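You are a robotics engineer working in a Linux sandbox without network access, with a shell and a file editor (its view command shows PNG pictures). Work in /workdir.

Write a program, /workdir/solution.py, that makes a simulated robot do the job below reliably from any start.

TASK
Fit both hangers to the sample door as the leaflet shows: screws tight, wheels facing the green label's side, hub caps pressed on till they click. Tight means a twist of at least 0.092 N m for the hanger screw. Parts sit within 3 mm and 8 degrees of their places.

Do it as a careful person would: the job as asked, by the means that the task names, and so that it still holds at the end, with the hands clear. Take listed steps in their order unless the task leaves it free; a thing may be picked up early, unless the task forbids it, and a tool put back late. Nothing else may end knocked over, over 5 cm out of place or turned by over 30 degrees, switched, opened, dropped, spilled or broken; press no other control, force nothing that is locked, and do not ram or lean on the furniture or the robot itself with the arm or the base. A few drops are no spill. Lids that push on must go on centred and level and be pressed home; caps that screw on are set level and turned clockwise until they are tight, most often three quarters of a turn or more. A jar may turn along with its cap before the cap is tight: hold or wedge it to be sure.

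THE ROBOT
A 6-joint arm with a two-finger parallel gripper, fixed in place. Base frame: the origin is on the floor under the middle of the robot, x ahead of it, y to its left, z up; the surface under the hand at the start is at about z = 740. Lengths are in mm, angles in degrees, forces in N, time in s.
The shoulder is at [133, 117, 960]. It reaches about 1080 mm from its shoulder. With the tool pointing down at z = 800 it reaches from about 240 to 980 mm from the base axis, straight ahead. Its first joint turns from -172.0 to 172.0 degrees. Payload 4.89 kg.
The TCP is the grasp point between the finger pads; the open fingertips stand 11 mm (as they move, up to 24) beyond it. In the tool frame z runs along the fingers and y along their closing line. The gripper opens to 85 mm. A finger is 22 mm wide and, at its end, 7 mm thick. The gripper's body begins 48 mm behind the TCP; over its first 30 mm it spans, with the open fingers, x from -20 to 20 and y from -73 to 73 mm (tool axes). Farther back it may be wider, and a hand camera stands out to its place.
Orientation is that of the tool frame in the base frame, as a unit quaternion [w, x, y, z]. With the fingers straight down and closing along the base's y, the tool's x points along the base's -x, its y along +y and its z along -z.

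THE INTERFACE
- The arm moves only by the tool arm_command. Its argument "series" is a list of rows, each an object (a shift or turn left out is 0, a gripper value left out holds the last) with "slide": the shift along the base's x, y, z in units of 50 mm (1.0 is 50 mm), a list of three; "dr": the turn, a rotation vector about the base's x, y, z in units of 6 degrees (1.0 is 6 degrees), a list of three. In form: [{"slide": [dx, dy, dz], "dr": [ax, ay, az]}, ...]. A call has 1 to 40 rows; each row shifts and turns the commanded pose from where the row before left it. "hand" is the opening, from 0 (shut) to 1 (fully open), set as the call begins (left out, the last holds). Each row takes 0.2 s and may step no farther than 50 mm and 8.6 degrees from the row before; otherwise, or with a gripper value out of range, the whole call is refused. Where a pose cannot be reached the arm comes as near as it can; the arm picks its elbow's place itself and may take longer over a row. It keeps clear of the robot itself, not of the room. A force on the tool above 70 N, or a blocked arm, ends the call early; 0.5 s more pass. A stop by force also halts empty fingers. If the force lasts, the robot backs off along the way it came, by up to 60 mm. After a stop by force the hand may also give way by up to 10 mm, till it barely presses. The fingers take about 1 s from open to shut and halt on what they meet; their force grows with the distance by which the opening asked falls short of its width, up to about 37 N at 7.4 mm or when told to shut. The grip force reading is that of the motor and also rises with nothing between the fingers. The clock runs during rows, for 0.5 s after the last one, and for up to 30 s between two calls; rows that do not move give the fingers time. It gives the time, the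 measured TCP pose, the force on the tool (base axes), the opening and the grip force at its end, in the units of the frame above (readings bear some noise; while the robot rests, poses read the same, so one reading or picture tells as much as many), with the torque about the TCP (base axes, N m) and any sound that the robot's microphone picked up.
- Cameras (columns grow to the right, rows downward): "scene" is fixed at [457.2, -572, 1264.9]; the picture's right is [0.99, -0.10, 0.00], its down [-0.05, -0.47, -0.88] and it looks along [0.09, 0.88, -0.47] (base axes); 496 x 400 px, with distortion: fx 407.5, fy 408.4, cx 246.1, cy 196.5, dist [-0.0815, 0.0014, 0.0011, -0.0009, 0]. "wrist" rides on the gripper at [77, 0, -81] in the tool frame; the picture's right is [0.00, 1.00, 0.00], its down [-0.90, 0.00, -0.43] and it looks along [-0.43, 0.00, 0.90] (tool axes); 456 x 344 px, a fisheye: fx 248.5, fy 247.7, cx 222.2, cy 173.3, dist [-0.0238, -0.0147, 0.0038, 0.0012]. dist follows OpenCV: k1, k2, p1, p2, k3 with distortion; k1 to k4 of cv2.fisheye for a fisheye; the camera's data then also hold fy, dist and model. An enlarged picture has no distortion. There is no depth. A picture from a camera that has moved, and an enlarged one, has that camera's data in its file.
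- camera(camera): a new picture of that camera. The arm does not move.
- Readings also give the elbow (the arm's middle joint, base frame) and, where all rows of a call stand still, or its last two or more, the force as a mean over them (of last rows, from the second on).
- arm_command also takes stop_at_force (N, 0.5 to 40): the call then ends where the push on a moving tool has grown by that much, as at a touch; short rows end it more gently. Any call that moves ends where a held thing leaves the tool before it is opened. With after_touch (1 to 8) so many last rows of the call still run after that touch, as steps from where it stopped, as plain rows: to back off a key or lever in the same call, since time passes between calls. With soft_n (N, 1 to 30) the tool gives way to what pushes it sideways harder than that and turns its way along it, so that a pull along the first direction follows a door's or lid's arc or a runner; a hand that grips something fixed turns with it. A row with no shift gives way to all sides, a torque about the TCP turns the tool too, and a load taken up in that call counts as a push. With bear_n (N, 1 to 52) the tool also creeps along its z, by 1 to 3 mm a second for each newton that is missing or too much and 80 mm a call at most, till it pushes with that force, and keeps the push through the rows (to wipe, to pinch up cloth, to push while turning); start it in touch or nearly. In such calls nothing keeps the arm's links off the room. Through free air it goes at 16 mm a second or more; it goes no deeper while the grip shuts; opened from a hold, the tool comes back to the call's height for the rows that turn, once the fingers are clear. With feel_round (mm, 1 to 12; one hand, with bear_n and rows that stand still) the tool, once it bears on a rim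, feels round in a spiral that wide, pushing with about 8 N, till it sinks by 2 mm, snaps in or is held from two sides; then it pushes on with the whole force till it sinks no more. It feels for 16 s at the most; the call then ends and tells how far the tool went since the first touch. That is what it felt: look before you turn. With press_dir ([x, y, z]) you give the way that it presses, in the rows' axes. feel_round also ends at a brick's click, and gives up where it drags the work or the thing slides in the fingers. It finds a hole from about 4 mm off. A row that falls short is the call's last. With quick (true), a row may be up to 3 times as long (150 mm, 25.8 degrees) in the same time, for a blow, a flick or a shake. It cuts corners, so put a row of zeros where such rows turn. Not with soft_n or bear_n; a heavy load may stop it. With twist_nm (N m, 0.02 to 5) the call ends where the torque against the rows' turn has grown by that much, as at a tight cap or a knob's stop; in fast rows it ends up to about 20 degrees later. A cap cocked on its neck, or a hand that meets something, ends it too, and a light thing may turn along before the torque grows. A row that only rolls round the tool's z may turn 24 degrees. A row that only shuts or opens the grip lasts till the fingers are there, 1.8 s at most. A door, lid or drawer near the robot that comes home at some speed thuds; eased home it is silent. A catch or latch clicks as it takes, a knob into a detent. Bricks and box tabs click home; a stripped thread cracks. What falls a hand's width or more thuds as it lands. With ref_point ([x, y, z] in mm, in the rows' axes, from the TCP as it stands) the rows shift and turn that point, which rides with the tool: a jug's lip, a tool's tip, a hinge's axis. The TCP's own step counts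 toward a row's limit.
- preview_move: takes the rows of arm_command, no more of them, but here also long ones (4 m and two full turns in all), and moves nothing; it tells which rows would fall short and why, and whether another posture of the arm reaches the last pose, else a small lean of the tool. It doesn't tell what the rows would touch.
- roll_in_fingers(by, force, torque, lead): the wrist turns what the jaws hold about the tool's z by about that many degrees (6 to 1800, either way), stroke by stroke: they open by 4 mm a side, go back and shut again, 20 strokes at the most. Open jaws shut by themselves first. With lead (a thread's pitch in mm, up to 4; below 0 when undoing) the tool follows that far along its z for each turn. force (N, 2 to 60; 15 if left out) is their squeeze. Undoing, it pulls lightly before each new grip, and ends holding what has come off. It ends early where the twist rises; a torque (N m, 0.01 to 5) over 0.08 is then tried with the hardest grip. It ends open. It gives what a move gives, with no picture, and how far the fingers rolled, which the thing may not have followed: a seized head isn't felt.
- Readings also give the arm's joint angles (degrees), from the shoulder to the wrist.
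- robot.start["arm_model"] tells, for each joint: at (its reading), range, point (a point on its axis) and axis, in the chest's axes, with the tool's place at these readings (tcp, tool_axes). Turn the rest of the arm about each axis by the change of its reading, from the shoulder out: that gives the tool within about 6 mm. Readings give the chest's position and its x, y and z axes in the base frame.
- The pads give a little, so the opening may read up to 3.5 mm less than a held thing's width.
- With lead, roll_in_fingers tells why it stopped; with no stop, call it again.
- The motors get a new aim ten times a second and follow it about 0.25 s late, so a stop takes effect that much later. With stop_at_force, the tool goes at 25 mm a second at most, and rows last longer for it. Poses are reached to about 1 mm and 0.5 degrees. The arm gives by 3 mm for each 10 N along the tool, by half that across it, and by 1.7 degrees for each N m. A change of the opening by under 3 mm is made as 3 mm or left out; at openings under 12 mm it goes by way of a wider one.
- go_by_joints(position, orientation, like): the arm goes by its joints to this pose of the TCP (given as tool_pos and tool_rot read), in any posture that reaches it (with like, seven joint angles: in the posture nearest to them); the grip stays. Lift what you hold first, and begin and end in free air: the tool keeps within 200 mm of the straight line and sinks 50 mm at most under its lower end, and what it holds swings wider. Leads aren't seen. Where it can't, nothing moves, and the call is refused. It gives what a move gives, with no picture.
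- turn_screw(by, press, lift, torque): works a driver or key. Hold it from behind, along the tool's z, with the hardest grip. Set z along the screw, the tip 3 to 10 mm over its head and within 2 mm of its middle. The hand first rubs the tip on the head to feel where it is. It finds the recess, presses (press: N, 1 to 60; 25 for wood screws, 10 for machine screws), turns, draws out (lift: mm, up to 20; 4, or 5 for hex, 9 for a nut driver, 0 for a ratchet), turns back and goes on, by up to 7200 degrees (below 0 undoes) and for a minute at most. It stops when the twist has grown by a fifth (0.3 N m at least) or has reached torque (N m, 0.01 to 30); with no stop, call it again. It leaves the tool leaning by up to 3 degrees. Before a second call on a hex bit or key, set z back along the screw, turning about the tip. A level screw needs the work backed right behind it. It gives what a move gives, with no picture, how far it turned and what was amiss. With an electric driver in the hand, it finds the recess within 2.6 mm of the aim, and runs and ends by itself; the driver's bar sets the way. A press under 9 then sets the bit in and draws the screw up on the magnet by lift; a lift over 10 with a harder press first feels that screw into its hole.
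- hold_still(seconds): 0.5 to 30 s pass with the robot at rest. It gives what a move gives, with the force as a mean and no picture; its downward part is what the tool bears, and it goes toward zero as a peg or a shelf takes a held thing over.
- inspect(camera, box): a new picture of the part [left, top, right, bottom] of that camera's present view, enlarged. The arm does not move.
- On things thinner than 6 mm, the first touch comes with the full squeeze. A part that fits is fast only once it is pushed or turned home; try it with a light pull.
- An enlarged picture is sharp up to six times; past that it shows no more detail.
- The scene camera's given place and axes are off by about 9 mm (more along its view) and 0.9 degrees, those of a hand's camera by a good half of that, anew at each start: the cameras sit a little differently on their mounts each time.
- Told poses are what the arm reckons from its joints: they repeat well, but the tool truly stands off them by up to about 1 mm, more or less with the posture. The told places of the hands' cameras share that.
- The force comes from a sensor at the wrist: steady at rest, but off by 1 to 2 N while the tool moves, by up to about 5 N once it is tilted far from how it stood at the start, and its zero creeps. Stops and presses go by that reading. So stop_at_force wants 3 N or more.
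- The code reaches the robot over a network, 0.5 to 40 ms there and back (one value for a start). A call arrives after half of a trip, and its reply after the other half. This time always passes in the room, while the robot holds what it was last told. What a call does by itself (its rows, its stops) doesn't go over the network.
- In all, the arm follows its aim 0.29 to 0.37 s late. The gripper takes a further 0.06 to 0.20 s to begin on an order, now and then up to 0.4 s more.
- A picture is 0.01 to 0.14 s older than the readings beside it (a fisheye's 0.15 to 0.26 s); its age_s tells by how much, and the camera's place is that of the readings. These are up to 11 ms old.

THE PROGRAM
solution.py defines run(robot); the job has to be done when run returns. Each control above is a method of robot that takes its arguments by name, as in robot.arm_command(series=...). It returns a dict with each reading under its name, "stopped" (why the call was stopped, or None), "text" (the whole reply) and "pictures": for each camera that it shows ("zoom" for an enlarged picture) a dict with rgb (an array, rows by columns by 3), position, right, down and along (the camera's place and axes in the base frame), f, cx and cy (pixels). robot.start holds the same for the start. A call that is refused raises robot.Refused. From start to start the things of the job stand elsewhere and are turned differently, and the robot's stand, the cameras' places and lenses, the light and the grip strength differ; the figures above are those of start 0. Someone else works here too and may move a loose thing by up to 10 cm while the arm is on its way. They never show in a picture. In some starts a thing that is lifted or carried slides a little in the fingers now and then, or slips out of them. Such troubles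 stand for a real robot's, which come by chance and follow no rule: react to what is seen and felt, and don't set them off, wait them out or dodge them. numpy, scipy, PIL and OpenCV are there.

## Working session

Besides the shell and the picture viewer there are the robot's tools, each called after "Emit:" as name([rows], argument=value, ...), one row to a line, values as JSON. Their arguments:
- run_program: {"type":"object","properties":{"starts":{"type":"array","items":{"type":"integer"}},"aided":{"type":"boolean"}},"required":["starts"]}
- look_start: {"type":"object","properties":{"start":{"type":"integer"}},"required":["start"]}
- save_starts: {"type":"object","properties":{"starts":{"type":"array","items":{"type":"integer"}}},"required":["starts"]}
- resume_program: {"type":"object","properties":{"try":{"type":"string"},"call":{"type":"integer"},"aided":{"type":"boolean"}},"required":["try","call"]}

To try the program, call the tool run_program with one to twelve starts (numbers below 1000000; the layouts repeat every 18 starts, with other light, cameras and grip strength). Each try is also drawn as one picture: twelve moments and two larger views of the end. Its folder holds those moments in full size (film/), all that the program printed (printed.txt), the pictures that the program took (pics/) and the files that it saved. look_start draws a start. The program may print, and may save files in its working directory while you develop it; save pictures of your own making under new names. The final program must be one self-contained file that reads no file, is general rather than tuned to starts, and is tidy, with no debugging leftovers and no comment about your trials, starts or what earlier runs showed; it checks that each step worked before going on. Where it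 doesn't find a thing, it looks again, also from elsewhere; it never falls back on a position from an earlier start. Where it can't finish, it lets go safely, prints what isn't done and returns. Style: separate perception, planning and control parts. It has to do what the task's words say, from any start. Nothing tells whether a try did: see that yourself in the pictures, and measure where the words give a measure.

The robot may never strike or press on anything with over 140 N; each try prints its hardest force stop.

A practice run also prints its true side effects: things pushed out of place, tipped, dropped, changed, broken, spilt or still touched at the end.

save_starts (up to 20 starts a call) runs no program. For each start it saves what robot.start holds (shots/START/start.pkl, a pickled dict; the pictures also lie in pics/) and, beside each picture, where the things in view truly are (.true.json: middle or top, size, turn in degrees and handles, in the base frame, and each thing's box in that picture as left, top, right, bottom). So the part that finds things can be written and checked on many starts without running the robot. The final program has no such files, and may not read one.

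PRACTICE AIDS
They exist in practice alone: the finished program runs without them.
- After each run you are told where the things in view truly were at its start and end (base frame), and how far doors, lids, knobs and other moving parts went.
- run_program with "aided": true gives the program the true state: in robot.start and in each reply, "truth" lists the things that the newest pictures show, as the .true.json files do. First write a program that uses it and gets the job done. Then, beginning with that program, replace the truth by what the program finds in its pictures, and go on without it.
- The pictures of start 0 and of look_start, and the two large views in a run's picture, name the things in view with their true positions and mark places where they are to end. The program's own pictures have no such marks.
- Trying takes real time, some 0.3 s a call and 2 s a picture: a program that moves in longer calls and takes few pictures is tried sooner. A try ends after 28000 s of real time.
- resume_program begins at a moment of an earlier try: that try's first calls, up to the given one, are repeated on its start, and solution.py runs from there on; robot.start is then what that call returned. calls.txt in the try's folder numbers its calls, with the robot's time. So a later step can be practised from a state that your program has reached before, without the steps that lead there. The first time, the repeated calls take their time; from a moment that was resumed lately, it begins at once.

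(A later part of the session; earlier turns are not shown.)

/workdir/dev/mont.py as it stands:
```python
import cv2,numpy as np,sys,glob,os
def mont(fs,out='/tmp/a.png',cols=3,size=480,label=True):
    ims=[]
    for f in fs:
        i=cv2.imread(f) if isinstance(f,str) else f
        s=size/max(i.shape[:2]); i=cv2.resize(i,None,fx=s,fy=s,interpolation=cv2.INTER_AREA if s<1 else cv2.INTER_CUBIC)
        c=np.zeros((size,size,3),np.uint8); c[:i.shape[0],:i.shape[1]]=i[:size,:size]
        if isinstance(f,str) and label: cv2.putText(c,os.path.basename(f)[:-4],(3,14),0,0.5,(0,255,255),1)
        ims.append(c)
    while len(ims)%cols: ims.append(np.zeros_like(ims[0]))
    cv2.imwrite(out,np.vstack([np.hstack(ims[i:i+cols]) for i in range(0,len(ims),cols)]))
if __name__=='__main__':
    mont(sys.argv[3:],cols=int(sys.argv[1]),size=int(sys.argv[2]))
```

Emit:
run_program(starts=[59,65,72,73,74,75,76,77,78,79,86,87])

```text
start 59: the program ran to its end; ended at 1822 s after 1158 calls; force stops 0; side effects: none; picture: runs/050_start59/film.png
truly, at the start (base frame, mm): hanger bracket middle [945.0, -264.0, 753.0], turned -26.0 degrees; axle post middle [654.0, -238.0, 755.0], turned 2.0 degrees; nylon wheel middle [696.0, -442.0, 745.0], turned 26.0 degrees; hanger bracket middle [859.0, -327.0, 753.0], turned -16.0 degrees; axle post middle [768.0, 2.0, 755.0], turned -130.0 degrees; nylon wheel middle [737.0, -85.0, 745.0], turned 68.0 degrees; hub cap middle [445.0, -448.0, 745.0], turned 107.0 degrees; hub cap middle [787.0, -141.0, 745.0], turned -62.0 degrees; rubber door stop middle [407.0, -562.0, 750.0], turned -135.0 degrees; electric cross screwdriver middle [604.0, -529.0, 899.0], turned -133.0 degrees; fittings box lid flap middle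 [321.0, -636.0, 741.0], turned to 0.0 degrees (shut 90.0, open 0.0); fittings box left lid wing middle [177.0, -617.0, 741.0], turned to 0.0 degrees (shut 90.0, open 0.0); way bar (green end pushed in: it drives in; red: o middle [601.0, -526.0, 848.0], slid to 5.0 (shut -5.0, open 5.0); screw block middle [537.0, -410.0, 750.0], turned -135.0 degrees; fittings box lid middle [256.0, -701.0, 741.0], turned to 0.0 degrees (shut 90.0, open 0.0)
truly, at the end (base frame, mm): hanger bracket middle [693.0, -347.0, 855.0], turned 45.0 degrees; axle post middle [685.0, -338.0, 872.0], turned -135.0 degrees; nylon wheel middle [683.0, -336.0, 889.0], turned 46.0 degrees; hanger bracket middle [856.0, -184.0, 855.0], turned 45.0 degrees; axle post middle [848.0, -176.0, 872.0], turned -135.0 degrees; nylon wheel middle [846.0, -173.0, 889.0], turned 45.0 degrees; hanger screw middle [713.0, -327.0, 839.0], turned 25.0 degrees; hanger screw middle [673.0, -366.0, 839.0], turned 171.0 degrees; hub cap middle [675.0, -329.0, 889.0], turned -135.0 degrees; hanger screw middle [875.0, -164.0, 839.0], turned -79.0 degrees; hanger screw middle [836.0, -204.0, 839.0], turned 175.0 degrees; hub cap middle [838.0, -166.0, 889.0], turned -135.0 degrees; electric cross screwdriver middle [606.0, -529.0, 899.0], turned -133.0 degrees; way bar (green end pushed in: it drives in; red: o middle [602.0, -526.0, 848.0], slid to 5.0 (shut -5.0, open 5.0); screw block middle [537.0, -410.0, 750.0], turned -135.0 degrees; electric cross screwdriver shaft middle [605.0, -531.0, 795.0], turned to -8899.9 degrees (shut 0.0, open 360.0)
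truly, parts that move: fittings box lid flap turns from 90 (shut) to 0 (open) degrees: 0 at the start, 0 to 0 on the way, 0 at the end; fittings box left lid wing turns from 90 (shut) to 0 (open) degrees: 0 at the start, 0 to 0 on the way, 0 at the end; way bar (green end pushed in: it drives in; red: o slides from -5 (shut) to 5 (open) mm: 5 at the start, 5 to 5 on the way, 5 at the end; fittings box lid turns from 90 (shut) to 0 (open) degrees: 0 at the start, 0 to 0 on the way, 0 at the end; electric cross screwdriver shaft turns from 0 (shut) to 360 (open) degrees: -0 at the start, -8899.9 to -0 on the way, -8899.9 at the end
Setback: a bracket has been moved.
Setback: a move was cut short.
Setback: a screw slipped.
Setback: a wheel slipped.
Setback: a move was cut short.
Both hangers are fitted.

start 65: the program ran to its end; ended at 1509 s after 951 calls; force stops 0; side effects: none; picture: runs/050_start65/film.png
truly, at the start (base frame, mm): hanger bracket middle [540.0, 364.0, 753.0], turned 100.0 degrees; axle post middle [568.0, 296.0, 755.0], turned -89.0 degrees; nylon wheel middle [498.0, 533.0, 745.0], turned -114.0 degrees; hanger bracket middle [750.0, 686.0, 753.0], turned 125.0 degrees; axle post middle [589.0, 644.0, 755.0], turned -126.0 degrees; nylon wheel middle [818.0, 509.0, 745.0], turned -17.0 degrees; hanger screw middle [638.0, 9.0, 743.0], turned -33.0 degrees; hanger screw middle [497.0, 174.0, 743.0], turned 129.0 degrees; hub cap middle [812.0, 372.0, 745.0], turned 97.0 degrees; hanger screw middle [514.0, 46.0, 743.0], turned -136.0 degrees; hub cap middle [500.0, 283.0, 745.0], turned 67.0 degrees
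truly, at the end (base frame, mm): hanger bracket middle [685.0, 475.0, 855.0], turned -90.0 degrees; axle post middle [673.0, 245.0, 872.0], turned -90.0 degrees; nylon wheel middle [671.0, 245.0, 888.0], turned 90.0 degrees; hanger bracket middle [685.0, 245.0, 855.0], turned 90.0 degrees; axle post middle [673.0, 475.0, 872.0], turned -90.0 degrees; nylon wheel middle [670.0, 475.0, 889.0], turned 90.0 degrees; hanger screw middle [685.0, 273.0, 839.0], turned 74.0 degrees; hanger screw middle [685.0, 447.0, 839.0], turned -109.0 degrees; hub cap middle [659.0, 475.0, 889.0], turned -90.0 degrees; hanger screw middle [685.0, 503.0, 839.0], turned 78.0 degrees; hanger screw middle [685.0, 217.0, 839.0], turned -154.0 degrees; hub cap middle [660.0, 245.0, 889.0], turned 90.0 degrees; electric cross screwdriver middle [762.0, 156.0, 899.0], turned -83.0 degrees; way bar (green end pushed in: it drives in; red: o middle [757.0, 156.0, 849.0], slid to 5.0 (shut -5.0, open 5.0); electric cross screwdriver shaft middle [762.0, 157.0, 795.0], turned to -8993.7 degrees (shut 0.0, open 360.0); tool block middle [761.0, 157.0, 775.0], turned -83.0 degrees
truly, parts that move: way bar (green end pushed in: it drives in; red: o slides from -5 (shut) to 5 (open) mm: 5 at the start, 5 to 5 on the way, 5 at the end; electric cross screwdriver shaft turns from 0 (shut) to 360 (open) degrees: -0 at the start, -8993.7 to -0 on the way, -8993.7 at the end; fittings box lid flap turns from 90 (shut) to 0 (open) degrees: 0 at the start, 0 to 0 on the way, 0 at the end; fittings box lid turns from 90 (shut) to 0 (open) degrees: 0 at the start, 0 to 0 on the way, 0 at the end
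Both hangers are fitted.

start 72: the program ran to its end; ended at 1494 s after 950 calls; force stops 0; side effects: none; picture: runs/050_start72/film.png
truly, at the start (base frame, mm): hanger bracket middle [578.0, 464.0, 753.0], turned 155.0 degrees; axle post middle [796.0, 518.0, 755.0], turned 99.0 degrees; nylon wheel middle [649.0, 615.0, 745.0], turned -91.0 degrees; hanger bracket middle [592.0, 227.0, 753.0], turned -94.0 degrees; axle post middle [582.0, 323.0, 755.0], turned -138.0 degrees; nylon wheel middle [767.0, 451.0, 745.0], turned 10.0 degrees; hanger screw middle [497.0, -36.0, 743.0], turned -115.0 degrees; hanger screw middle [550.0, -101.0, 743.0], turned 173.0 degrees; hub cap middle [841.0, 152.0, 745.0], turned 164.0 degrees
truly, at the end (base frame, mm): hanger bracket middle [686.0, 145.0, 855.0], turned -90.0 degrees; axle post middle [674.0, 145.0, 872.0], turned -90.0 degrees; nylon wheel middle [671.0, 145.0, 888.0], turned 90.0 degrees; hanger bracket middle [685.0, 375.0, 855.0], turned -90.0 degrees; axle post middle [673.0, 375.0, 872.0], turned -90.0 degrees; nylon wheel middle [671.0, 375.0, 889.0], turned 90.0 degrees; hanger screw middle [685.0, 173.0, 839.0], turned 45.0 degrees; hanger screw middle [685.0, 347.0, 839.0], turned -111.0 degrees; hub cap middle [660.0, 375.0, 889.0], turned -90.0 degrees; hanger screw middle [685.0, 117.0, 839.0], turned -140.0 degrees; hanger screw middle [685.0, 403.0, 839.0], turned 42.0 degrees; hub cap middle [660.0, 145.0, 889.0], turned -90.0 degrees; screw block middle [620.0, -10.0, 750.0], turned -90.0 degrees; electric cross screwdriver middle [856.0, -27.0, 899.0], turned -73.0 degrees; way bar (green end pushed in: it drives in; red: o middle [852.0, -29.0, 848.0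], slid to 5.0 (shut -5.0, open 5.0); electric cross screwdriver shaft middle [856.0, -27.0, 795.0], turned to -8995.9 degrees (shut 0.0, open 360.0)
truly, parts that move: way bar (green end pushed in: it drives in; red: o slides from -5 (shut) to 5 (open) mm: 5 at the start, 5 to 5 on the way, 5 at the end; electric cross screwdriver shaft turns from 0 (shut) to 360 (open) degrees: -0 at the start, -8995.9 to -0 on the way, -8995.9 at the end; fittings box lid flap turns from 90 (shut) to 0 (open) degrees: 0 at the start, 0 to 0 on the way, 0 at the end; fittings box left lid wing turns from 90 (shut) to 0 (open) degrees: 0 at the start, 0 to 0 on the way, 0 at the end; fittings box lid turns from 90 (shut) to 0 (open) degrees: 0 at the start, 0 to 0 on the way, 0 at the end
Setback: a bracket has been moved.
Both hangers are fitted.

start 73: the program ran to its end; ended at 1554 s after 1002 calls; force stops 0; side effects: none; picture: runs/050_start73/film.png
truly, at the start (base frame, mm): hanger bracket middle [673.0, 639.0, 753.0], turned 60.0 degrees; nylon wheel middle [601.0, 457.0, 745.0], turned -41.0 degrees; hanger bracket middle [590.0, 377.0, 753.0], turned -145.0 degrees; axle post middle [502.0, 483.0, 755.0], turned 8.0 degrees; nylon wheel middle [646.0, 232.0, 745.0], turned -78.0 degrees; hanger screw middle [527.0, 242.0, 743.0], turned 82.0 degrees; hanger screw middle [845.0, 23.0, 743.0], turned 108.0 degrees; hub cap middle [693.0, 329.0, 745.0], turned 100.0 degrees; hanger screw middle [636.0, 123.0, 744.0], turned -175.0 degrees; hanger screw middle [577.0, 82.0, 743.0], turned -178.0 degrees; hub cap middle [672.0, 281.0, 745.0], turned -19.0 degrees
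truly, at the end (base frame, mm): hanger bracket middle [735.0, 196.0, 855.0], turned -90.0 degrees; axle post middle [724.0, 425.0, 872.0], turned -90.0 degrees; nylon wheel middle [721.0, 425.0, 889.0], turned 89.0 degrees; hanger bracket middle [735.0, 425.0, 855.0], turned -90.0 degrees; axle post middle [723.0, 196.0, 872.0], turned -90.0 degrees; nylon wheel middle [721.0, 196.0, 888.0], turned 90.0 degrees; hanger screw middle [735.0, 453.0, 839.0], turned 84.0 degrees; hanger screw middle [735.0, 167.0, 839.0], turned -142.0 degrees; hub cap middle [710.0, 425.0, 889.0], turned -90.0 degrees; hanger screw middle [735.0, 397.0, 839.0], turned -129.0 degrees; hanger screw middle [735.0, 223.0, 839.0], turned 72.0 degrees; hub cap middle [710.0, 196.0, 889.0], turned 90.0 degrees; electric cross screwdriver middle [843.0, 136.0, 899.0], turned -86.0 degrees; way bar (green end pushed in: it drives in; red: o middle [839.0, 137.0, 848.0], slid to 5.0 (shut -5.0, open 5.0); electric cross screwdriver shaft middle [844.0, 138.0, 795.0], turned to -8874.1 degrees (shut 0.0, open 360.0); tool block middle [845.0, 139.0, 775.0], turned -86.0 degrees
truly, parts that move: way bar (green end pushed in: it drives in; red: o slides from -5 (shut) to 5 (open) mm: 5 at the start, 5 to 5 on the way, 5 at the end; electric cross screwdriver shaft turns from 0 (shut) to 360 (open) degrees: -0 at the start, -8874.1 to -0 on the way, -8874.1 at the end; fittings box lid flap turns from 90 (shut) to 0 (open) degrees: 0 at the start, 0 to 0 on the way, 0 at the end; fittings box left lid wing turns from 90 (shut) to 0 (open) degrees: 0 at the start, 0 to 0 on the way, 0 at the end; fittings box lid turns from 90 (shut) to 0 (open) degrees: 0 at the start, 0 to 0 on the way, 0 at the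 end
Both hangers are fitted.

start 74: the program ran to its end; ended at 1511 s after 1019 calls; force stops 0; side effects: none; picture: runs/050_start74/film.png
truly, at the start (base frame, mm): hanger bracket middle [555.0, 429.0, 753.0], turned 4.0 degrees; axle post middle [670.0, 418.0, 755.0], turned 43.0 degrees; nylon wheel middle [405.0, -31.0, 745.0], turned 131.0 degrees; hanger bracket middle [620.0, 513.0, 753.0], turned -60.0 degrees; axle post middle [509.0, 154.0, 755.0], turned 47.0 degrees; hanger screw middle [384.0, 55.0, 743.0], turned 45.0 degrees; hanger screw middle [409.0, 87.0, 743.0], turned 139.0 degrees; hub cap middle [513.0, 31.0, 745.0], turned -68.0 degrees; hanger screw middle [449.0, 111.0, 744.0], turned -75.0 degrees; hub cap middle [376.0, 253.0, 745.0], turned -39.0 degrees
truly, at the end (base frame, mm): hanger bracket middle [585.0, 325.0, 855.0], turned 90.0 degrees; axle post middle [574.0, 326.0, 872.0], turned -90.0 degrees; nylon wheel middle [571.0, 96.0, 888.0], turned 90.0 degrees; hanger bracket middle [585.0, 95.0, 855.0], turned -90.0 degrees; axle post middle [574.0, 96.0, 872.0], turned -90.0 degrees; nylon wheel middle [571.0, 326.0, 888.0], turned -90.0 degrees; hanger screw middle [585.0, 67.0, 839.0], turned -107.0 degrees; hanger screw middle [585.0, 123.0, 839.0], turned 39.0 degrees; hub cap middle [560.0, 96.0, 889.0], turned 90.0 degrees; hanger screw middle [585.0, 297.0, 839.0], turned -123.0 degrees; hanger screw middle [585.0, 353.0, 839.0], turned 71.0 degrees; hub cap middle [560.0, 326.0, 889.0], turned -90.0 degrees; screw block middle [520.0, -60.0, 750.0], turned -90.0 degrees; electric cross screwdriver middle [751.0, -74.0, 899.0], turned -106.0 degrees; way bar (green end pushed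 in: it drives in; red: o middle [746.0, -74.0, 848.0], slid to 5.0 (shut -5.0, open 5.0); electric cross screwdriver shaft middle [750.0, -76.0, 795.0], turned to -9144.9 degrees (shut 0.0, open 360.0)
truly, parts that move: way bar (green end pushed in: it drives in; red: o slides from -5 (shut) to 5 (open) mm: 5 at the start, 5 to 5 on the way, 5 at the end; electric cross screwdriver shaft turns from 0 (shut) to 360 (open) degrees: -0 at the start, -9144.9 to -0 on the way, -9144.9 at the end; fittings box lid flap turns from 90 (shut) to 0 (open) degrees: 0 at the start, 0 to 0 on the way, 0 at the end
Setback: the right bracket's right screw did not get tight.
Setback: a move was cut short.
Both hangers are fitted.

start 75: the program ran to its end; ended at 1424 s after 937 calls; force stops 0; side effects: none; picture: runs/050_start75/film.png
truly, at the start (base frame, mm): hanger bracket middle [832.0, 405.0, 753.0], turned -67.0 degrees; axle post middle [581.0, 395.0, 755.0], turned 73.0 degrees; nylon wheel middle [736.0, 505.0, 745.0], turned -74.0 degrees; hanger bracket middle [646.0, 269.0, 753.0], turned 80.0 degrees; axle post middle [682.0, 557.0, 755.0], turned 96.0 degrees; nylon wheel middle [564.0, 47.0, 745.0], turned 156.0 degrees; hanger screw middle [567.0, 201.0, 743.0], turned -174.0 degrees; hanger screw middle [590.0, 143.0, 743.0], turned 70.0 degrees; hub cap middle [517.0, 135.0, 745.0], turned 73.0 degrees; hanger screw middle [610.0, 34.0, 743.0], turned 123.0 degrees; hub cap middle [646.0, 382.0, 745.0], turned -36.0 degrees
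truly, at the end (base frame, mm): hanger bracket middle [735.0, 375.0, 855.0], turned -90.0 degrees; axle post middle [724.0, 375.0, 872.0], turned -90.0 degrees; nylon wheel middle [721.0, 375.0, 889.0], turned 90.0 degrees; hanger bracket middle [735.0, 145.0, 855.0], turned 90.0 degrees; axle post middle [723.0, 145.0, 872.0], turned -90.0 degrees; nylon wheel middle [721.0, 145.0, 888.0], turned 90.0 degrees; hanger screw middle [735.0, 347.0, 839.0], turned -108.0 degrees; hanger screw middle [735.0, 173.0, 839.0], turned 70.0 degrees; hub cap middle [710.0, 145.0, 889.0], turned -90.0 degrees; hanger screw middle [735.0, 117.0, 839.0], turned 171.0 degrees; hanger screw middle [735.0, 403.0, 839.0], turned 40.0 degrees; hub cap middle [710.0, 375.0, 889.0], turned 90.0 degrees; electric cross screwdriver middle [809.0, 31.0, 899.0], turned -118.0 degrees; way bar (green end pushed in: it drives in; red: o middle [805.0, 32.0, 848.0], slid to 5.0 (shut -5.0, open 5.0); tool block middle [809.0, 29.0, 775.0], turned -119.0 degrees; screw block middle [670.0, -10.0, 750.0], turned -90.0 degrees
truly, parts that move: way bar (green end pushed in: it drives in; red: o slides from -5 (shut) to 5 (open) mm: 5 at the start, 5 to 5 on the way, 5 at the end; electric cross screwdriver shaft turns from 0 (shut) to 360 (open) degrees: -0 at the start, -8949.1 to -0 on the way, -8949.1 at the end
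Setback: a bracket has been moved.
Setback: a move was cut short.
Setback: a cap slipped.
Both hangers are fitted.

start 76: the program ran to its end; ended at 1933 s after 1210 calls; force stops 0; side effects: none; picture: runs/050_start76/film.png
truly, at the start (base frame, mm): hanger bracket middle [590.0, 541.0, 753.0], turned 106.0 degrees; axle post middle [761.0, 619.0, 755.0], turned 131.0 degrees; nylon wheel middle [581.0, 390.0, 745.0], turned 76.0 degrees; hanger bracket middle [595.0, 662.0, 753.0], turned 77.0 degrees; axle post middle [734.0, 713.0, 755.0], turned -119.0 degrees; nylon wheel middle [544.0, 295.0, 745.0], turned -4.0 degrees; hub cap middle [522.0, 201.0, 745.0], turned -86.0 degrees; hanger screw middle [590.0, 12.0, 743.0], turned -128.0 degrees; hub cap middle [501.0, 111.0, 745.0], turned -163.0 degrees
truly, at the end (base frame, mm): hanger bracket middle [685.0, 525.0, 855.0], turned -90.0 degrees; axle post middle [673.0, 525.0, 872.0], turned -90.0 degrees; nylon wheel middle [671.0, 525.0, 889.0], turned -90.0 degrees; hanger bracket middle [685.0, 295.0, 855.0], turned 90.0 degrees; axle post middle [674.0, 295.0, 872.0], turned -90.0 degrees; nylon wheel middle [671.0, 295.0, 889.0], turned -90.0 degrees; hanger screw middle [685.0, 323.0, 839.0], turned 71.0 degrees; hanger screw middle [685.0, 553.0, 839.0], turned 84.0 degrees; hub cap middle [659.0, 525.0, 889.0], turned -90.0 degrees; hanger screw middle [685.0, 267.0, 839.0], turned -126.0 degrees; hanger screw middle [685.0, 497.0, 839.0], turned -112.0 degrees; hub cap middle [660.0, 295.0, 889.0], turned 90.0 degrees; electric cross screwdriver middle [730.0, 110.0, 899.0], turned -70.0 degrees; way bar (green end pushed in: it drives in; red: o middle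 [726.0, 108.0, 848.0], slid to 5.0 (shut -5.0, open 5.0); electric cross screwdriver shaft middle [732.0, 109.0, 795.0], turned to -9012.4 degrees (shut 0.0, open 360.0); screw block middle [620.0, 140.0, 750.0], turned -90.0 degrees
truly, parts that move: way bar (green end pushed in: it drives in; red: o slides from -5 (shut) to 5 (open) mm: 5 at the start, 5 to 5 on the way, 5 at the end; electric cross screwdriver shaft turns from 0 (shut) to 360 (open) degrees: -0 at the start, -9012.4 to -0 on the way, -9012.4 at the end; fittings box lid flap turns from 90 (shut) to 0 (open) degrees: 0 at the start, 0 to 0 on the way, 0 at the end
Setback: a screw slid in the fingers.
Setback: a screw slid in the fingers.
Setback: a screw slid in the fingers.
Setback: the fingers missed a screw.
Setback: a screw slid in the fingers.
Both hangers are fitted.

start 77: the program ran to its end; ended at 991 s after 618 calls; force stops 0; side effects: none; picture: runs/050_start77/film.png
truly, at the start (base frame, mm): hanger bracket middle [945.0, -264.0, 753.0], turned -26.0 degrees; axle post middle [654.0, -238.0, 755.0], turned 2.0 degrees; nylon wheel middle [696.0, -442.0, 745.0], turned 26.0 degrees; hanger bracket middle [859.0, -327.0, 753.0], turned -16.0 degrees; axle post middle [768.0, 2.0, 755.0], turned -130.0 degrees; nylon wheel middle [737.0, -85.0, 745.0], turned 68.0 degrees; hanger screw middle [507.0, -230.0, 743.0], turned 136.0 degrees; hanger screw middle [476.0, -387.0, 743.0], turned 84.0 degrees; hub cap middle [445.0, -448.0, 745.0], turned 107.0 degrees; hub cap middle [787.0, -141.0, 745.0], turned -62.0 degrees; electric cross screwdriver middle [604.0, -529.0, 899.0], turned -133.0 degrees; way bar (green end pushed in: it drives in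; red: o middle [601.0, -526.0, 848.0], slid to 5.0 (shut -5.0, open 5.0); screw block middle [537.0, -410.0, 750.0], turned -135.0 degrees; tool block middle [605.0, -530.0, 775.0], turned -133.0 degrees; rubber door stop middle [407.0, -562.0, 750.0], turned -135.0 degrees; pull handle middle [495.0, -651.0, 750.0], turned -47.0 degrees
truly, at the end (base frame, mm): hanger bracket middle [718.0, -173.0, 750.0], turned 18.0 degrees; axle post middle [654.0, -238.0, 755.0], turned 2.0 degrees; nylon wheel middle [696.0, -442.0, 745.0], turned 26.0 degrees; hanger bracket middle [856.0, -184.0, 855.0], turned 45.0 degrees; axle post middle [768.0, 2.0, 755.0], turned -130.0 degrees; nylon wheel middle [737.0, -85.0, 745.0], turned 68.0 degrees; hanger screw middle [507.0, -230.0, 743.0], turned 136.0 degrees; hanger screw middle [476.0, -387.0, 743.0], turned 84.0 degrees; hub cap middle [445.0, -448.0, 745.0], turned 107.0 degrees; hanger screw middle [605.0, -403.0, 743.0], turned 118.0 degrees; hanger screw middle [561.0, -306.0, 744.0], turned -131.0 degrees; hub cap middle [787.0, -141.0, 745.0], turned -62.0 degrees; screw block middle [537.0, -410.0, 750.0], turned -135.0 degrees; way bar (green end pushed in: it drives in; red: o middle [601.0, -526.0, 848.0], slid to 5.0 (shut -5.0, open 5.0); electric cross screwdriver shaft middle [605.0, -530.0, 795.0], turned to -0.0 degrees (shut 0.0, open 360.0); tool block middle [605.0, -530.0, 775.0], turned -133.0 degrees
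truly, parts that move: way bar (green end pushed in: it drives in; red: o slides from -5 (shut) to 5 (open) mm: 5 at the start, 5 to 5 on the way, 5 at the end; electric cross screwdriver shaft turns from 0 (shut) to 360 (open) degrees: -0 at the start, -0 to -0 on the way, -0 at the end; fittings box lid flap turns from 90 (shut) to 0 (open) degrees: 0 at the start, 0 to 0 on the way, 0 at the end
Setback: a move was cut short.
Setback: a bracket slid in the fingers.
Setback: a bracket slid in the fingers.
Setback: the hand met something at a bracket.
Setback: a bracket slid in the fingers.
Setback: the hand met something at a bracket.
Setback: the hand met something at a bracket.
Setback: a bracket slipped.
Setback: a bracket slid in the fingers.
Setback: the hand met something at a bracket.
Setback: a bracket slid in the fingers.
Setback: a bracket slid in the fingers.
Setback: a bracket slid in the fingers.
Stopped: all tries to fit the right bracket failed.
Not done: fit the right bracket, fit the left bracket's left screw, fit the left bracket's right screw, fit the right bracket's left screw, fit the right bracket's right screw, tighten the left bracket's left screw, tighten the left bracket's right screw, tighten the right bracket's left screw, tighten the right bracket's right screw, fit the left post, fit the right post, fit the left wheel, fit the right wheel, fit the left cap, fit the right cap.

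start 78: the program ran to its end; ended at 1534 s after 1006 calls; force stops 0; side effects: none; picture: runs/050_start78/film.png
truly, at the start (base frame, mm): hanger bracket middle [710.0, 556.0, 753.0], turned 180.0 degrees; axle post middle [459.0, 494.0, 755.0], turned -27.0 degrees; nylon wheel middle [611.0, 611.0, 745.0], turned -48.0 degrees; hanger bracket middle [616.0, 705.0, 753.0], turned 135.0 degrees; axle post middle [693.0, 392.0, 755.0], turned -146.0 degrees; nylon wheel middle [477.0, 112.0, 745.0], turned 180.0 degrees; hanger screw middle [483.0, 322.0, 743.0], turned -123.0 degrees; hanger screw middle [479.0, 229.0, 743.0], turned 42.0 degrees; hub cap middle [522.0, 53.0, 745.0], turned 163.0 degrees; electric cross screwdriver middle [755.0, 130.0, 899.0], turned -90.0 degrees; rubber door stop middle [585.0, -110.0, 750.0], turned -90.0 degrees; way bar (green end pushed in: it drives in; red: o middle [750.0, 130.0, 848.0], slid to 5.0 (shut -5.0, open 5.0); pull handle middle [710.0, -110.0, 750.0], turned -2.0 degrees; screw block middle [570.0, 90.0, 750.0], turned -90.0 degrees; fittings box lid flap middle [577.0, -223.0, 741.0], turned to 0.0 degrees (shut 90.0, open 0.0); tool block middle [756.0, 130.0, 775.0], turned -90.0 degrees
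truly, at the end (base frame, mm): hanger bracket middle [635.0, 475.0, 855.0], turned -90.0 degrees; axle post middle [623.0, 246.0, 872.0], turned -90.0 degrees; nylon wheel middle [621.0, 475.0, 889.0], turned 90.0 degrees; hanger bracket middle [635.0, 245.0, 855.0], turned 90.0 degrees; axle post middle [624.0, 475.0, 872.0], turned -90.0 degrees; nylon wheel middle [621.0, 246.0, 889.0], turned -89.0 degrees; hanger screw middle [635.0, 503.0, 839.0], turned -116.0 degrees; hanger screw middle [635.0, 217.0, 839.0], turned -111.0 degrees; hub cap middle [610.0, 475.0, 889.0], turned 90.0 degrees; hanger screw middle [635.0, 273.0, 839.0], turned 45.0 degrees; hanger screw middle [635.0, 447.0, 839.0], turned -108.0 degrees; hub cap middle [610.0, 246.0, 889.0], turned 90.0 degrees; electric cross screwdriver middle [757.0, 127.0, 899.0], turned -89.0 degrees; way bar (green end pushed in: it drives in; red: o middle [751.0, 128.0, 848.0], slid to 5.0 (shut -5.0, open 5.0); electric cross screwdriver shaft middle [756.0, 130.0, 795.0], turned to -8937.6 degrees (shut 0.0, open 360.0); screw block middle [570.0, 90.0, 750.0], turned -90.0 degrees
truly, parts that move: way bar (green end pushed in: it drives in; red: o slides from -5 (shut) to 5 (open) mm: 5 at the start, 5 to 5 on the way, 5 at the end; fittings box lid flap turns from 90 (shut) to 0 (open) degrees: 0 at the start, 0 to 0 on the way, 0 at the end; electric cross screwdriver shaft turns from 0 (shut) to 360 (open) degrees: -0 at the start, -8937.6 to -0 on the way, -8937.6 at the end
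Setback: a move was cut short.
Both hangers are fitted.

start 79: the program ran to its end; ended at 1407 s after 928 calls; force stops 0; side effects: none; picture: runs/050_start79/film.png
truly, at the start (base frame, mm): hanger bracket middle [511.0, 450.0, 753.0], turned 84.0 degrees; axle post middle [577.0, 502.0, 755.0], turned 154.0 degrees; nylon wheel middle [462.0, 224.0, 745.0], turned -77.0 degrees; hanger bracket middle [660.0, 638.0, 753.0], turned 66.0 degrees; axle post middle [456.0, 526.0, 755.0], turned 95.0 degrees; nylon wheel middle [546.0, 205.0, 745.0], turned -108.0 degrees; hub cap middle [445.0, 481.0, 745.0], turned -174.0 degrees; hanger screw middle [474.0, 286.0, 743.0], turned -176.0 degrees; hanger screw middle [485.0, 106.0, 743.0], turned 130.0 degrees; hub cap middle [626.0, -91.0, 745.0], turned 33.0 degrees; electric cross screwdriver middle [710.0, 29.0, 899.0], turned -54.0 degrees; way bar (green end pushed in: it drives in; red: o middle [707.0, 26.0, 848.0], slid to 5.0 (shut -5.0, open 5.0); screw block middle [570.0, 40.0, 750.0], turned -90.0 degrees; tool block middle [711.0, 30.0, 775.0], turned -54.0 degrees; rubber door stop middle [585.0, -160.0, 750.0], turned -90.0 degrees; pull handle middle [710.0, -160.0, 750.0], turned -2.0 degrees
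truly, at the end (base frame, mm): hanger bracket middle [635.0, 425.0, 855.0], turned 90.0 degrees; axle post middle [624.0, 425.0, 872.0], turned -90.0 degrees; nylon wheel middle [621.0, 195.0, 888.0], turned -90.0 degrees; hanger bracket middle [635.0, 195.0, 855.0], turned 90.0 degrees; axle post middle [624.0, 195.0, 872.0], turned -90.0 degrees; nylon wheel middle [621.0, 425.0, 889.0], turned 90.0 degrees; hanger screw middle [635.0, 453.0, 839.0], turned 40.0 degrees; hanger screw middle [635.0, 397.0, 839.0], turned -140.0 degrees; hub cap middle [610.0, 425.0, 889.0], turned 90.0 degrees; hanger screw middle [635.0, 223.0, 839.0], turned 70.0 degrees; hanger screw middle [635.0, 167.0, 839.0], turned -136.0 degrees; hub cap middle [610.0, 195.0, 889.0], turned 90.0 degrees; electric cross screwdriver middle [711.0, 32.0, 899.0], turned -54.0 degrees; way bar (green end pushed in: it drives in; red: o middle [707.0, 28.0, 849.0], slid to 5.0 (shut -5.0, open 5.0); electric cross screwdriver shaft middle [711.0, 30.0, 795.0], turned to -8993.9 degrees (shut 0.0, open 360.0); screw block middle [570.0, 40.0, 750.0], turned -90.0 degrees
truly, parts that move: way bar (green end pushed in: it drives in; red: o slides from -5 (shut) to 5 (open) mm: 5 at the start, 5 to 5 on the way, 5 at the end; electric cross screwdriver shaft turns from 0 (shut) to 360 (open) degrees: -0 at the start, -8993.9 to -0 on the way, -8993.9 at the end; fittings box right lid wing turns from 90 (shut) to 0 (open) degrees: 0 at the start, 0 to 0 on the way, 0 at the end; fittings box lid flap turns from 90 (shut) to 0 (open) degrees: 0 at the start, 0 to 0 on the way, 0 at the end; fittings box left lid wing turns from 90 (shut) to 0 (open) degrees: 0 at the start, 0 to 0 on the way,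 0 at the end; fittings box lid turns from 90 (shut) to 0 (open) degrees: 0 at the start, 0 to 0 on the way, 0 at the end; fittings box left back ear turns from 90 (shut) to 0 (open) degrees: 0 at the start, 0 to 0 on the way, 0 at the end
Both hangers are fitted.

start 86: the program ran to its end; ended at 1439 s after 911 calls; force stops 0; side effects: none; picture: runs/050_start86/film.png
truly, at the start (base frame, mm): hanger bracket middle [648.0, 725.0, 753.0], turned -52.0 degrees; axle post middle [449.0, 713.0, 755.0], turned -79.0 degrees; nylon wheel middle [512.0, 437.0, 745.0], turned 20.0 degrees; hanger bracket middle [629.0, 642.0, 753.0], turned -16.0 degrees; axle post middle [457.0, 578.0, 755.0], turned 78.0 degrees; nylon wheel middle [715.0, 401.0, 745.0], turned -180.0 degrees; hanger screw middle [514.0, 354.0, 743.0], turned 24.0 degrees; hanger screw middle [502.0, 199.0, 743.0], turned -145.0 degrees; hub cap middle [588.0, 328.0, 745.0], turned -145.0 degrees; hanger screw middle [535.0, 250.0, 743.0], turned 119.0 degrees; hanger screw middle [579.0, 395.0, 743.0], turned -83.0 degrees; hub cap middle [473.0, 246.0, 745.0], turned 72.0 degrees; electric cross screwdriver middle [710.0, 99.0, 899.0], turned -55.0 degrees; way bar (green end pushed in: it drives in; red: o middle [706.0, 97.0, 848.0], slid to 5.0 (shut -5.0, open 5.0); screw block middle [570.0, 140.0, 750.0], turned -90.0 degrees; tool block middle [711.0, 100.0, 775.0], turned -55.0 degrees
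truly, at the end (base frame, mm): hanger bracket middle [635.0, 295.0, 855.0], turned -90.0 degrees; axle post middle [623.0, 295.0, 872.0], turned -90.0 degrees; nylon wheel middle [621.0, 525.0, 888.0], turned -90.0 degrees; hanger bracket middle [635.0, 525.0, 855.0], turned 90.0 degrees; axle post middle [624.0, 525.0, 872.0], turned -90.0 degrees; nylon wheel middle [621.0, 295.0, 888.0], turned -65.0 degrees; hanger screw middle [635.0, 497.0, 839.0], turned -111.0 degrees; hanger screw middle [635.0, 267.0, 839.0], turned -110.0 degrees; hub cap middle [610.0, 525.0, 889.0], turned 90.0 degrees; hanger screw middle [635.0, 323.0, 839.0], turned 42.0 degrees; hanger screw middle [635.0, 553.0, 839.0], turned 54.0 degrees; hub cap middle [610.0, 295.0, 889.0], turned 90.0 degrees; electric cross screwdriver middle [708.0, 101.0, 899.0], turned -56.0 degrees; way bar (green end pushed in: it drives in; red: o middle [705.0, 97.0, 848.0], slid to 5.0 (shut -5.0, open 5.0); screw block middle [570.0, 140.0, 750.0], turned -90.0 degrees; electric cross screwdriver shaft middle [711.0, 99.0, 795.0], turned to -9043.1 degrees (shut 0.0, open 360.0)
truly, parts that move: way bar (green end pushed in: it drives in; red: o slides from -5 (shut) to 5 (open) mm: 5 at the start, 5 to 5 on the way, 5 at the end; electric cross screwdriver shaft turns from 0 (shut) to 360 (open) degrees: -0 at the start, -9043.1 to -0 on the way, -9043.1 at the end
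Both hangers are fitted.

start 87: the program ran to its end; ended at 1376 s after 896 calls; force stops 0; side effects: none; picture: runs/050_start87/film.png
truly, at the start (base frame, mm): hanger bracket middle [692.0, 699.0, 753.0], turned -94.0 degrees; axle post middle [691.0, 595.0, 755.0], turned 85.0 degrees; nylon wheel middle [454.0, 222.0, 745.0], turned -26.0 degrees; hanger bracket middle [567.0, 610.0, 753.0], turned -110.0 degrees; axle post middle [463.0, 368.0, 755.0], turned -128.0 degrees; nylon wheel middle [520.0, 176.0, 745.0], turned 4.0 degrees; hanger screw middle [483.0, 3.0, 743.0], turned 115.0 degrees; hanger screw middle [505.0, 71.0, 743.0], turned 123.0 degrees; hub cap middle [560.0, 538.0, 745.0], turned 65.0 degrees; hanger screw middle [517.0, -86.0, 743.0], turned 158.0 degrees; hub cap middle [583.0, 371.0, 745.0], turned 112.0 degrees
truly, at the end (base frame, mm): hanger bracket middle [635.0, 195.0, 855.0], turned 90.0 degrees; axle post middle [624.0, 425.0, 872.0], turned -90.0 degrees; nylon wheel middle [621.0, 425.0, 888.0], turned -91.0 degrees; hanger bracket middle [635.0, 425.0, 855.0], turned -90.0 degrees; axle post middle [623.0, 195.0, 872.0], turned -90.0 degrees; nylon wheel middle [621.0, 195.0, 889.0], turned -90.0 degrees; hanger screw middle [635.0, 223.0, 839.0], turned 40.0 degrees; hanger screw middle [635.0, 397.0, 839.0], turned -111.0 degrees; hub cap middle [610.0, 195.0, 889.0], turned -90.0 degrees; hanger screw middle [635.0, 453.0, 839.0], turned 49.0 degrees; hanger screw middle [635.0, 167.0, 839.0], turned -142.0 degrees; hub cap middle [610.0, 425.0, 889.0], turned -90.0 degrees; electric cross screwdriver middle [687.0, -25.0, 899.0], turned -100.0 degrees; way bar (green end pushed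 in: it drives in; red: o middle [682.0, -25.0, 848.0], slid to 5.0 (shut -5.0, open 5.0); screw block middle [570.0, 40.0, 750.0], turned -90.0 degrees; electric cross screwdriver shaft middle [687.0, -27.0, 795.0], turned to -8987.7 degrees (shut 0.0, open 360.0)
truly, parts that move: way bar (green end pushed in: it drives in; red: o slides from -5 (shut) to 5 (open) mm: 5 at the start, 5 to 5 on the way, 5 at the end; electric cross screwdriver shaft turns from 0 (shut) to 360 (open) degrees: -0 at the start, -8987.7 to -0 on the way, -8987.7 at the end; fittings box lid flap turns from 90 (shut) to 0 (open) degrees: 0 at the start, 0 to 0 on the way, 0 at the end
Both hangers are fitted.
```

```bash
cd /workdir; awk '/==== fit the right bracket$/{c++} c>=1' runs/050_start77/log.txt | grep -v -E "identify|scan |====|examined" | sed "s/'camup'/'up'/g; s/'//g" | cut -c1-215 | head -48
```

```text
[182] lie bracket [(-56, 0.25), (433, 0.81), (11, 0.31), (-27, 0.25)]
[182] holds bracket [ 139. -150.  -91.] 0 [] staging ({lean: 31, az: 101, up: True, w: 76, op: 85.0, cost: 6.9}, [964.32, -85.32, 752.79], 0.0)
[189] last look [0.46 0.02 0.  ] 0.1 [  0.82 366.32]
[194] table -0.2 rise 3.83
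[196] gripped 76.2 [ 0.29 -0.03  0.02]
[199] in hand [0.81 0.82 0.83] 0 [([0.3, 0. ], 0.0), ([0.1, 0.2], -1.3), ([-5., 12.], -26.8)]
[218] lie bracket [(-13, 0.29), (405, 0.79), (13, 0.32), (-44, 0.23)]
[218] holds bracket [264.   5. -91.] 6 {lean: 38, az: 120, up: True, w: 26, op: 38.0, cost: 4.9} staging None
[224] last look [-0.08 -0.23  0.  ] 0.0 [  0.78 302.33]
[228] table -0.12 rise 1.78
[230] gripped 25.8 [ 0.15 -0.09  0.38]
[233] in hand [0.79 0.79 0.84] 0 [([ 0., -0.], -0.0), ([-0., -0.], -0.3), ([-0.9,  6.5], -6.3)]
[243] in hand [0.77 0.77 0.84] 2 [([-0.2, -0. ], 0.0), ([-0.2,  0. ], 0.1), ([-1.4,  9.9], -8.7)]
[243] SETBACK a bracket slid in the fingers None [] at [-115.   19.   50.]
[263] lie bracket [(-11, 0.29), (433, 0.82), (43, 0.36), (-44, 0.23)]
[263] holds bracket [ 25. 105. -91.] 6 {lean: 38, az: 120, up: True, w: 26, op: 38.0, cost: 4.9} staging None
[268] last look [ 0.25 -0.48  0.  ] -0.1 [  0.79 329.26]
[276] table 0.08 rise 1.78
[278] gripped 25.8 [-0.3  -0.45  0.26]
[281] in hand [0.45 0.45 0.78] 2 [([ 0., -0.], 0.0), ([-0.1,  0.1], 0.5), ([2.2, 4.5], -3.9)]
[281] SETBACK a bracket slid in the fingers None [] at [ 28. 119. -26.]
[300] lie bracket [(-10, 0.29), (363, 0.74), (38, 0.35), (-48, 0.22)]
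[300] holds bracket [ 25. 103. -91.] 6 {lean: 38, az: 120, up: True, w: 26, op: 38.0, cost: 4.9} staging None
[305] last look [ 0.39 -0.14  0.  ] -0.1 [  0.79 329.3 ]
[308] SETBACK the hand met something at a bracket None [] at [ 29. 117. -25.]
[317] lie bracket [(-10, 0.29), (436, 0.83), (34, 0.35), (-51, 0.22)]
[317] holds bracket [ 25. 103. -91.] 6 {lean: 38, az: 120, up: True, w: 26, op: 38.0, cost: 4.9} staging None
[322] last look [0.09 0.03 0.  ] -0.1 [  0.79 329.46]
[329] table 0.08 rise 1.78
[331] gripped 25.8 [-0.08  0.56  0.04]
[334] in hand [0.46 0.45 0.76] 2 [([-0.3,  0. ], -0.0), ([-0.4,  0.1], 0.4), ([2. , 4.5], -3.6)]
[334] SETBACK a bracket slid in the fingers None [] at [ 29. 117. -26.]
[353] lie bracket [(-12, 0.29), (438, 0.83), (50, 0.37), (-44, 0.23)]
[353] holds bracket [ 24. 103. -91.] 6 {lean: 38, az: 120, up: True, w: 26, op: 38.0, cost: 4.9} staging None
[358] last look [ 0.28 -0.31  0.  ] -0.1 [  0.78 303.4 ]
[361] SETBACK the hand met something at a bracket None [] at [ 29. 117. -26.]
[370] lie bracket [(-20, 0.28), (431, 0.82), (45, 0.36), (-49, 0.22)]
[370] holds bracket [ 24. 102. -91.] 6 {lean: 38, az: 119, up: True, w: 26, op: 38.0, cost: 4.9} staging None
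[375] last look [ 0.49 -0.16  0.  ] -0.1 [  0.77 302.01]
[378] SETBACK the hand met something at a bracket None [] at [ 29. 116. -25.]
[387] lie bracket [(-11, 0.29), (436, 0.83), (44, 0.36), (-50, 0.22)]
[387] holds bracket [ 24. 102. -91.] 0 [] staging None
[387] rough 1427 {lean: 0, az: -16, up: True, w: 32.0, op: 44.0, cost: 1.6} shoves 0
[393] last look [ 0.68 -0.16  0.  ] -0.0 [  0.77 377.08]
[397] table 0.07 rise 2.35
[399] gripped 26.9 [-0.23 -0.26  0.65]
[419] lie bracket [(-16, 0.29), (429, 0.82), (32, 0.34), (-46, 0.23)]
[419] holds bracket [ 25. 107. -91.] 6 {lean: 38, az: 120, up: True, w: 26, op: 38.0, cost: 4.9} staging None
```

```bash
cd /workdir && python dev/mont.py 4 400 runs/050_start77/o0{224,233,243,268,281,305,334,393}.jpg; grep -E "holds screw|in hand|SETBACK|gripped|last look" runs/050_start76/log.txt | grep -B4 "SETBACK" | sed "s/'camup'/'up'/g; s/'//g" | cut -c1-150; grep -B5 "did not get" runs/050_start74/log.txt | cut -c1-150
```

```text
[232] last look [ 0.81 -0.14  0.  ] 0.9 [ 0.59 82.79]
[238] gripped 9.2 [-0.04  0.56  0.26]
[241] in hand [0.47 0.47 0.47] 0 [([-0.2,  0. ], -0.0), ([-0.2, -0. ], -0.2), ([ 0.1, 12.4], 10.4)]
[250] in hand [0.48 0.51 0.59] 2 [([0., 0.], -0.0), ([-0.2, -0.4], -3.5), ([-1.1, 13.1], -18.3)]
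[250] SETBACK a screw slid in the fingers None [] at [156.  13.  57.]
--
[275] last look [ 0.17 -0.29  0.  ] -0.5 [ 0.56 83.38]
[283] gripped 8.8 [ 0.45 -0.24  0.05]
[286] in hand [0.54 0.58 0.58] 1 [([ 0.1, -0. ], 0.0), ([ 0.1, -0. ], -0.2), ([ 0.4, 13. ], 12.1)]
[296] in hand [0.51 0.51 0.6 ] 2 [([ 0., -0.], -0.0), ([-0.1, -0.3], -2.4), ([-1.1, 13.3], -16.5)]
[296] SETBACK a screw slid in the fingers None [] at [155.  12.  57.]
--
[322] last look [-0.06 -0.14  0.  ] -0.7 [ 0.54 82.65]
[331] gripped 8.8 [ 0.06 -0.32 -0.64]
[334] in hand [0.62 0.6  0.59] 0 [([ 0.2, -0. ], 0.0), ([ 0.2, -0. ], -0.0), ([ 0.5, 13.5], 13.5)]
[344] in hand [0.51 0.52 0.59] 2 [([-0., -0.], 0.0), ([-0.1, -0.1], -1.0), ([-1.2, 12.9], -16.6)]
[344] SETBACK a screw slid in the fingers None [] at [155.  13.  56.]
[364] holds screw [265.  66. -98.] 2 {lean: 52, az: 174, up: True, w: 9.2, op: 21.2, cost: 1.4} staging None
[370] last look [ 0.92 -0.29  0.  ] -1.2 [ 0.56 82.09]
[378] gripped 0.0 [-0.06  0.2  -0.15]
[380] SETBACK the fingers missed a screw None [] at [267.  83. -28.]
--
[394] last look [0.17 0.07 0.  ] 5.1 [ 0.52 82.09]
[402] gripped 8.8 [-0.06 -0.45 -0.12]
[405] in hand [0.6  0.63 0.57] 1 [([ 0.2, -0. ], 0.0), ([ 0.2, -0.1], -0.7), ([ 0.3, 11.6], 9.6)]
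[415] in hand [0.52 0.51 0.58] 2 [([-0.,  0.], 0.0), ([-0.,  0.], 0.1), ([-1. , 12.7], -16.6)]
[415] SETBACK a screw slid in the fingers None [] at [155.  13.  57.]
[562] ==== tighten the right bracket's right screw
[567] in hand [0.77 0.78 0.78] 0 [([0.1, 0. ], -0.0), ([0.1, 0.1], 0.1), ([1.1, 2.5], -0.4)]
[567] driver in hand [  5.52   0.51 200.71] [0.05 0.21 0.14] [  0.78 353.09]
[572]    ! turn_screw the twist has grown ['heard: click']
[572] driven 18.3 the twist has grown ['heard: click'] [ -6.43   0.79 -18.29] [-0.34 -1.37  1.26] lean 0.0
[574] SETBACK the right bracket's right screw did not get tight None ['heard: click'] at [-143.   -6.  250.]
```

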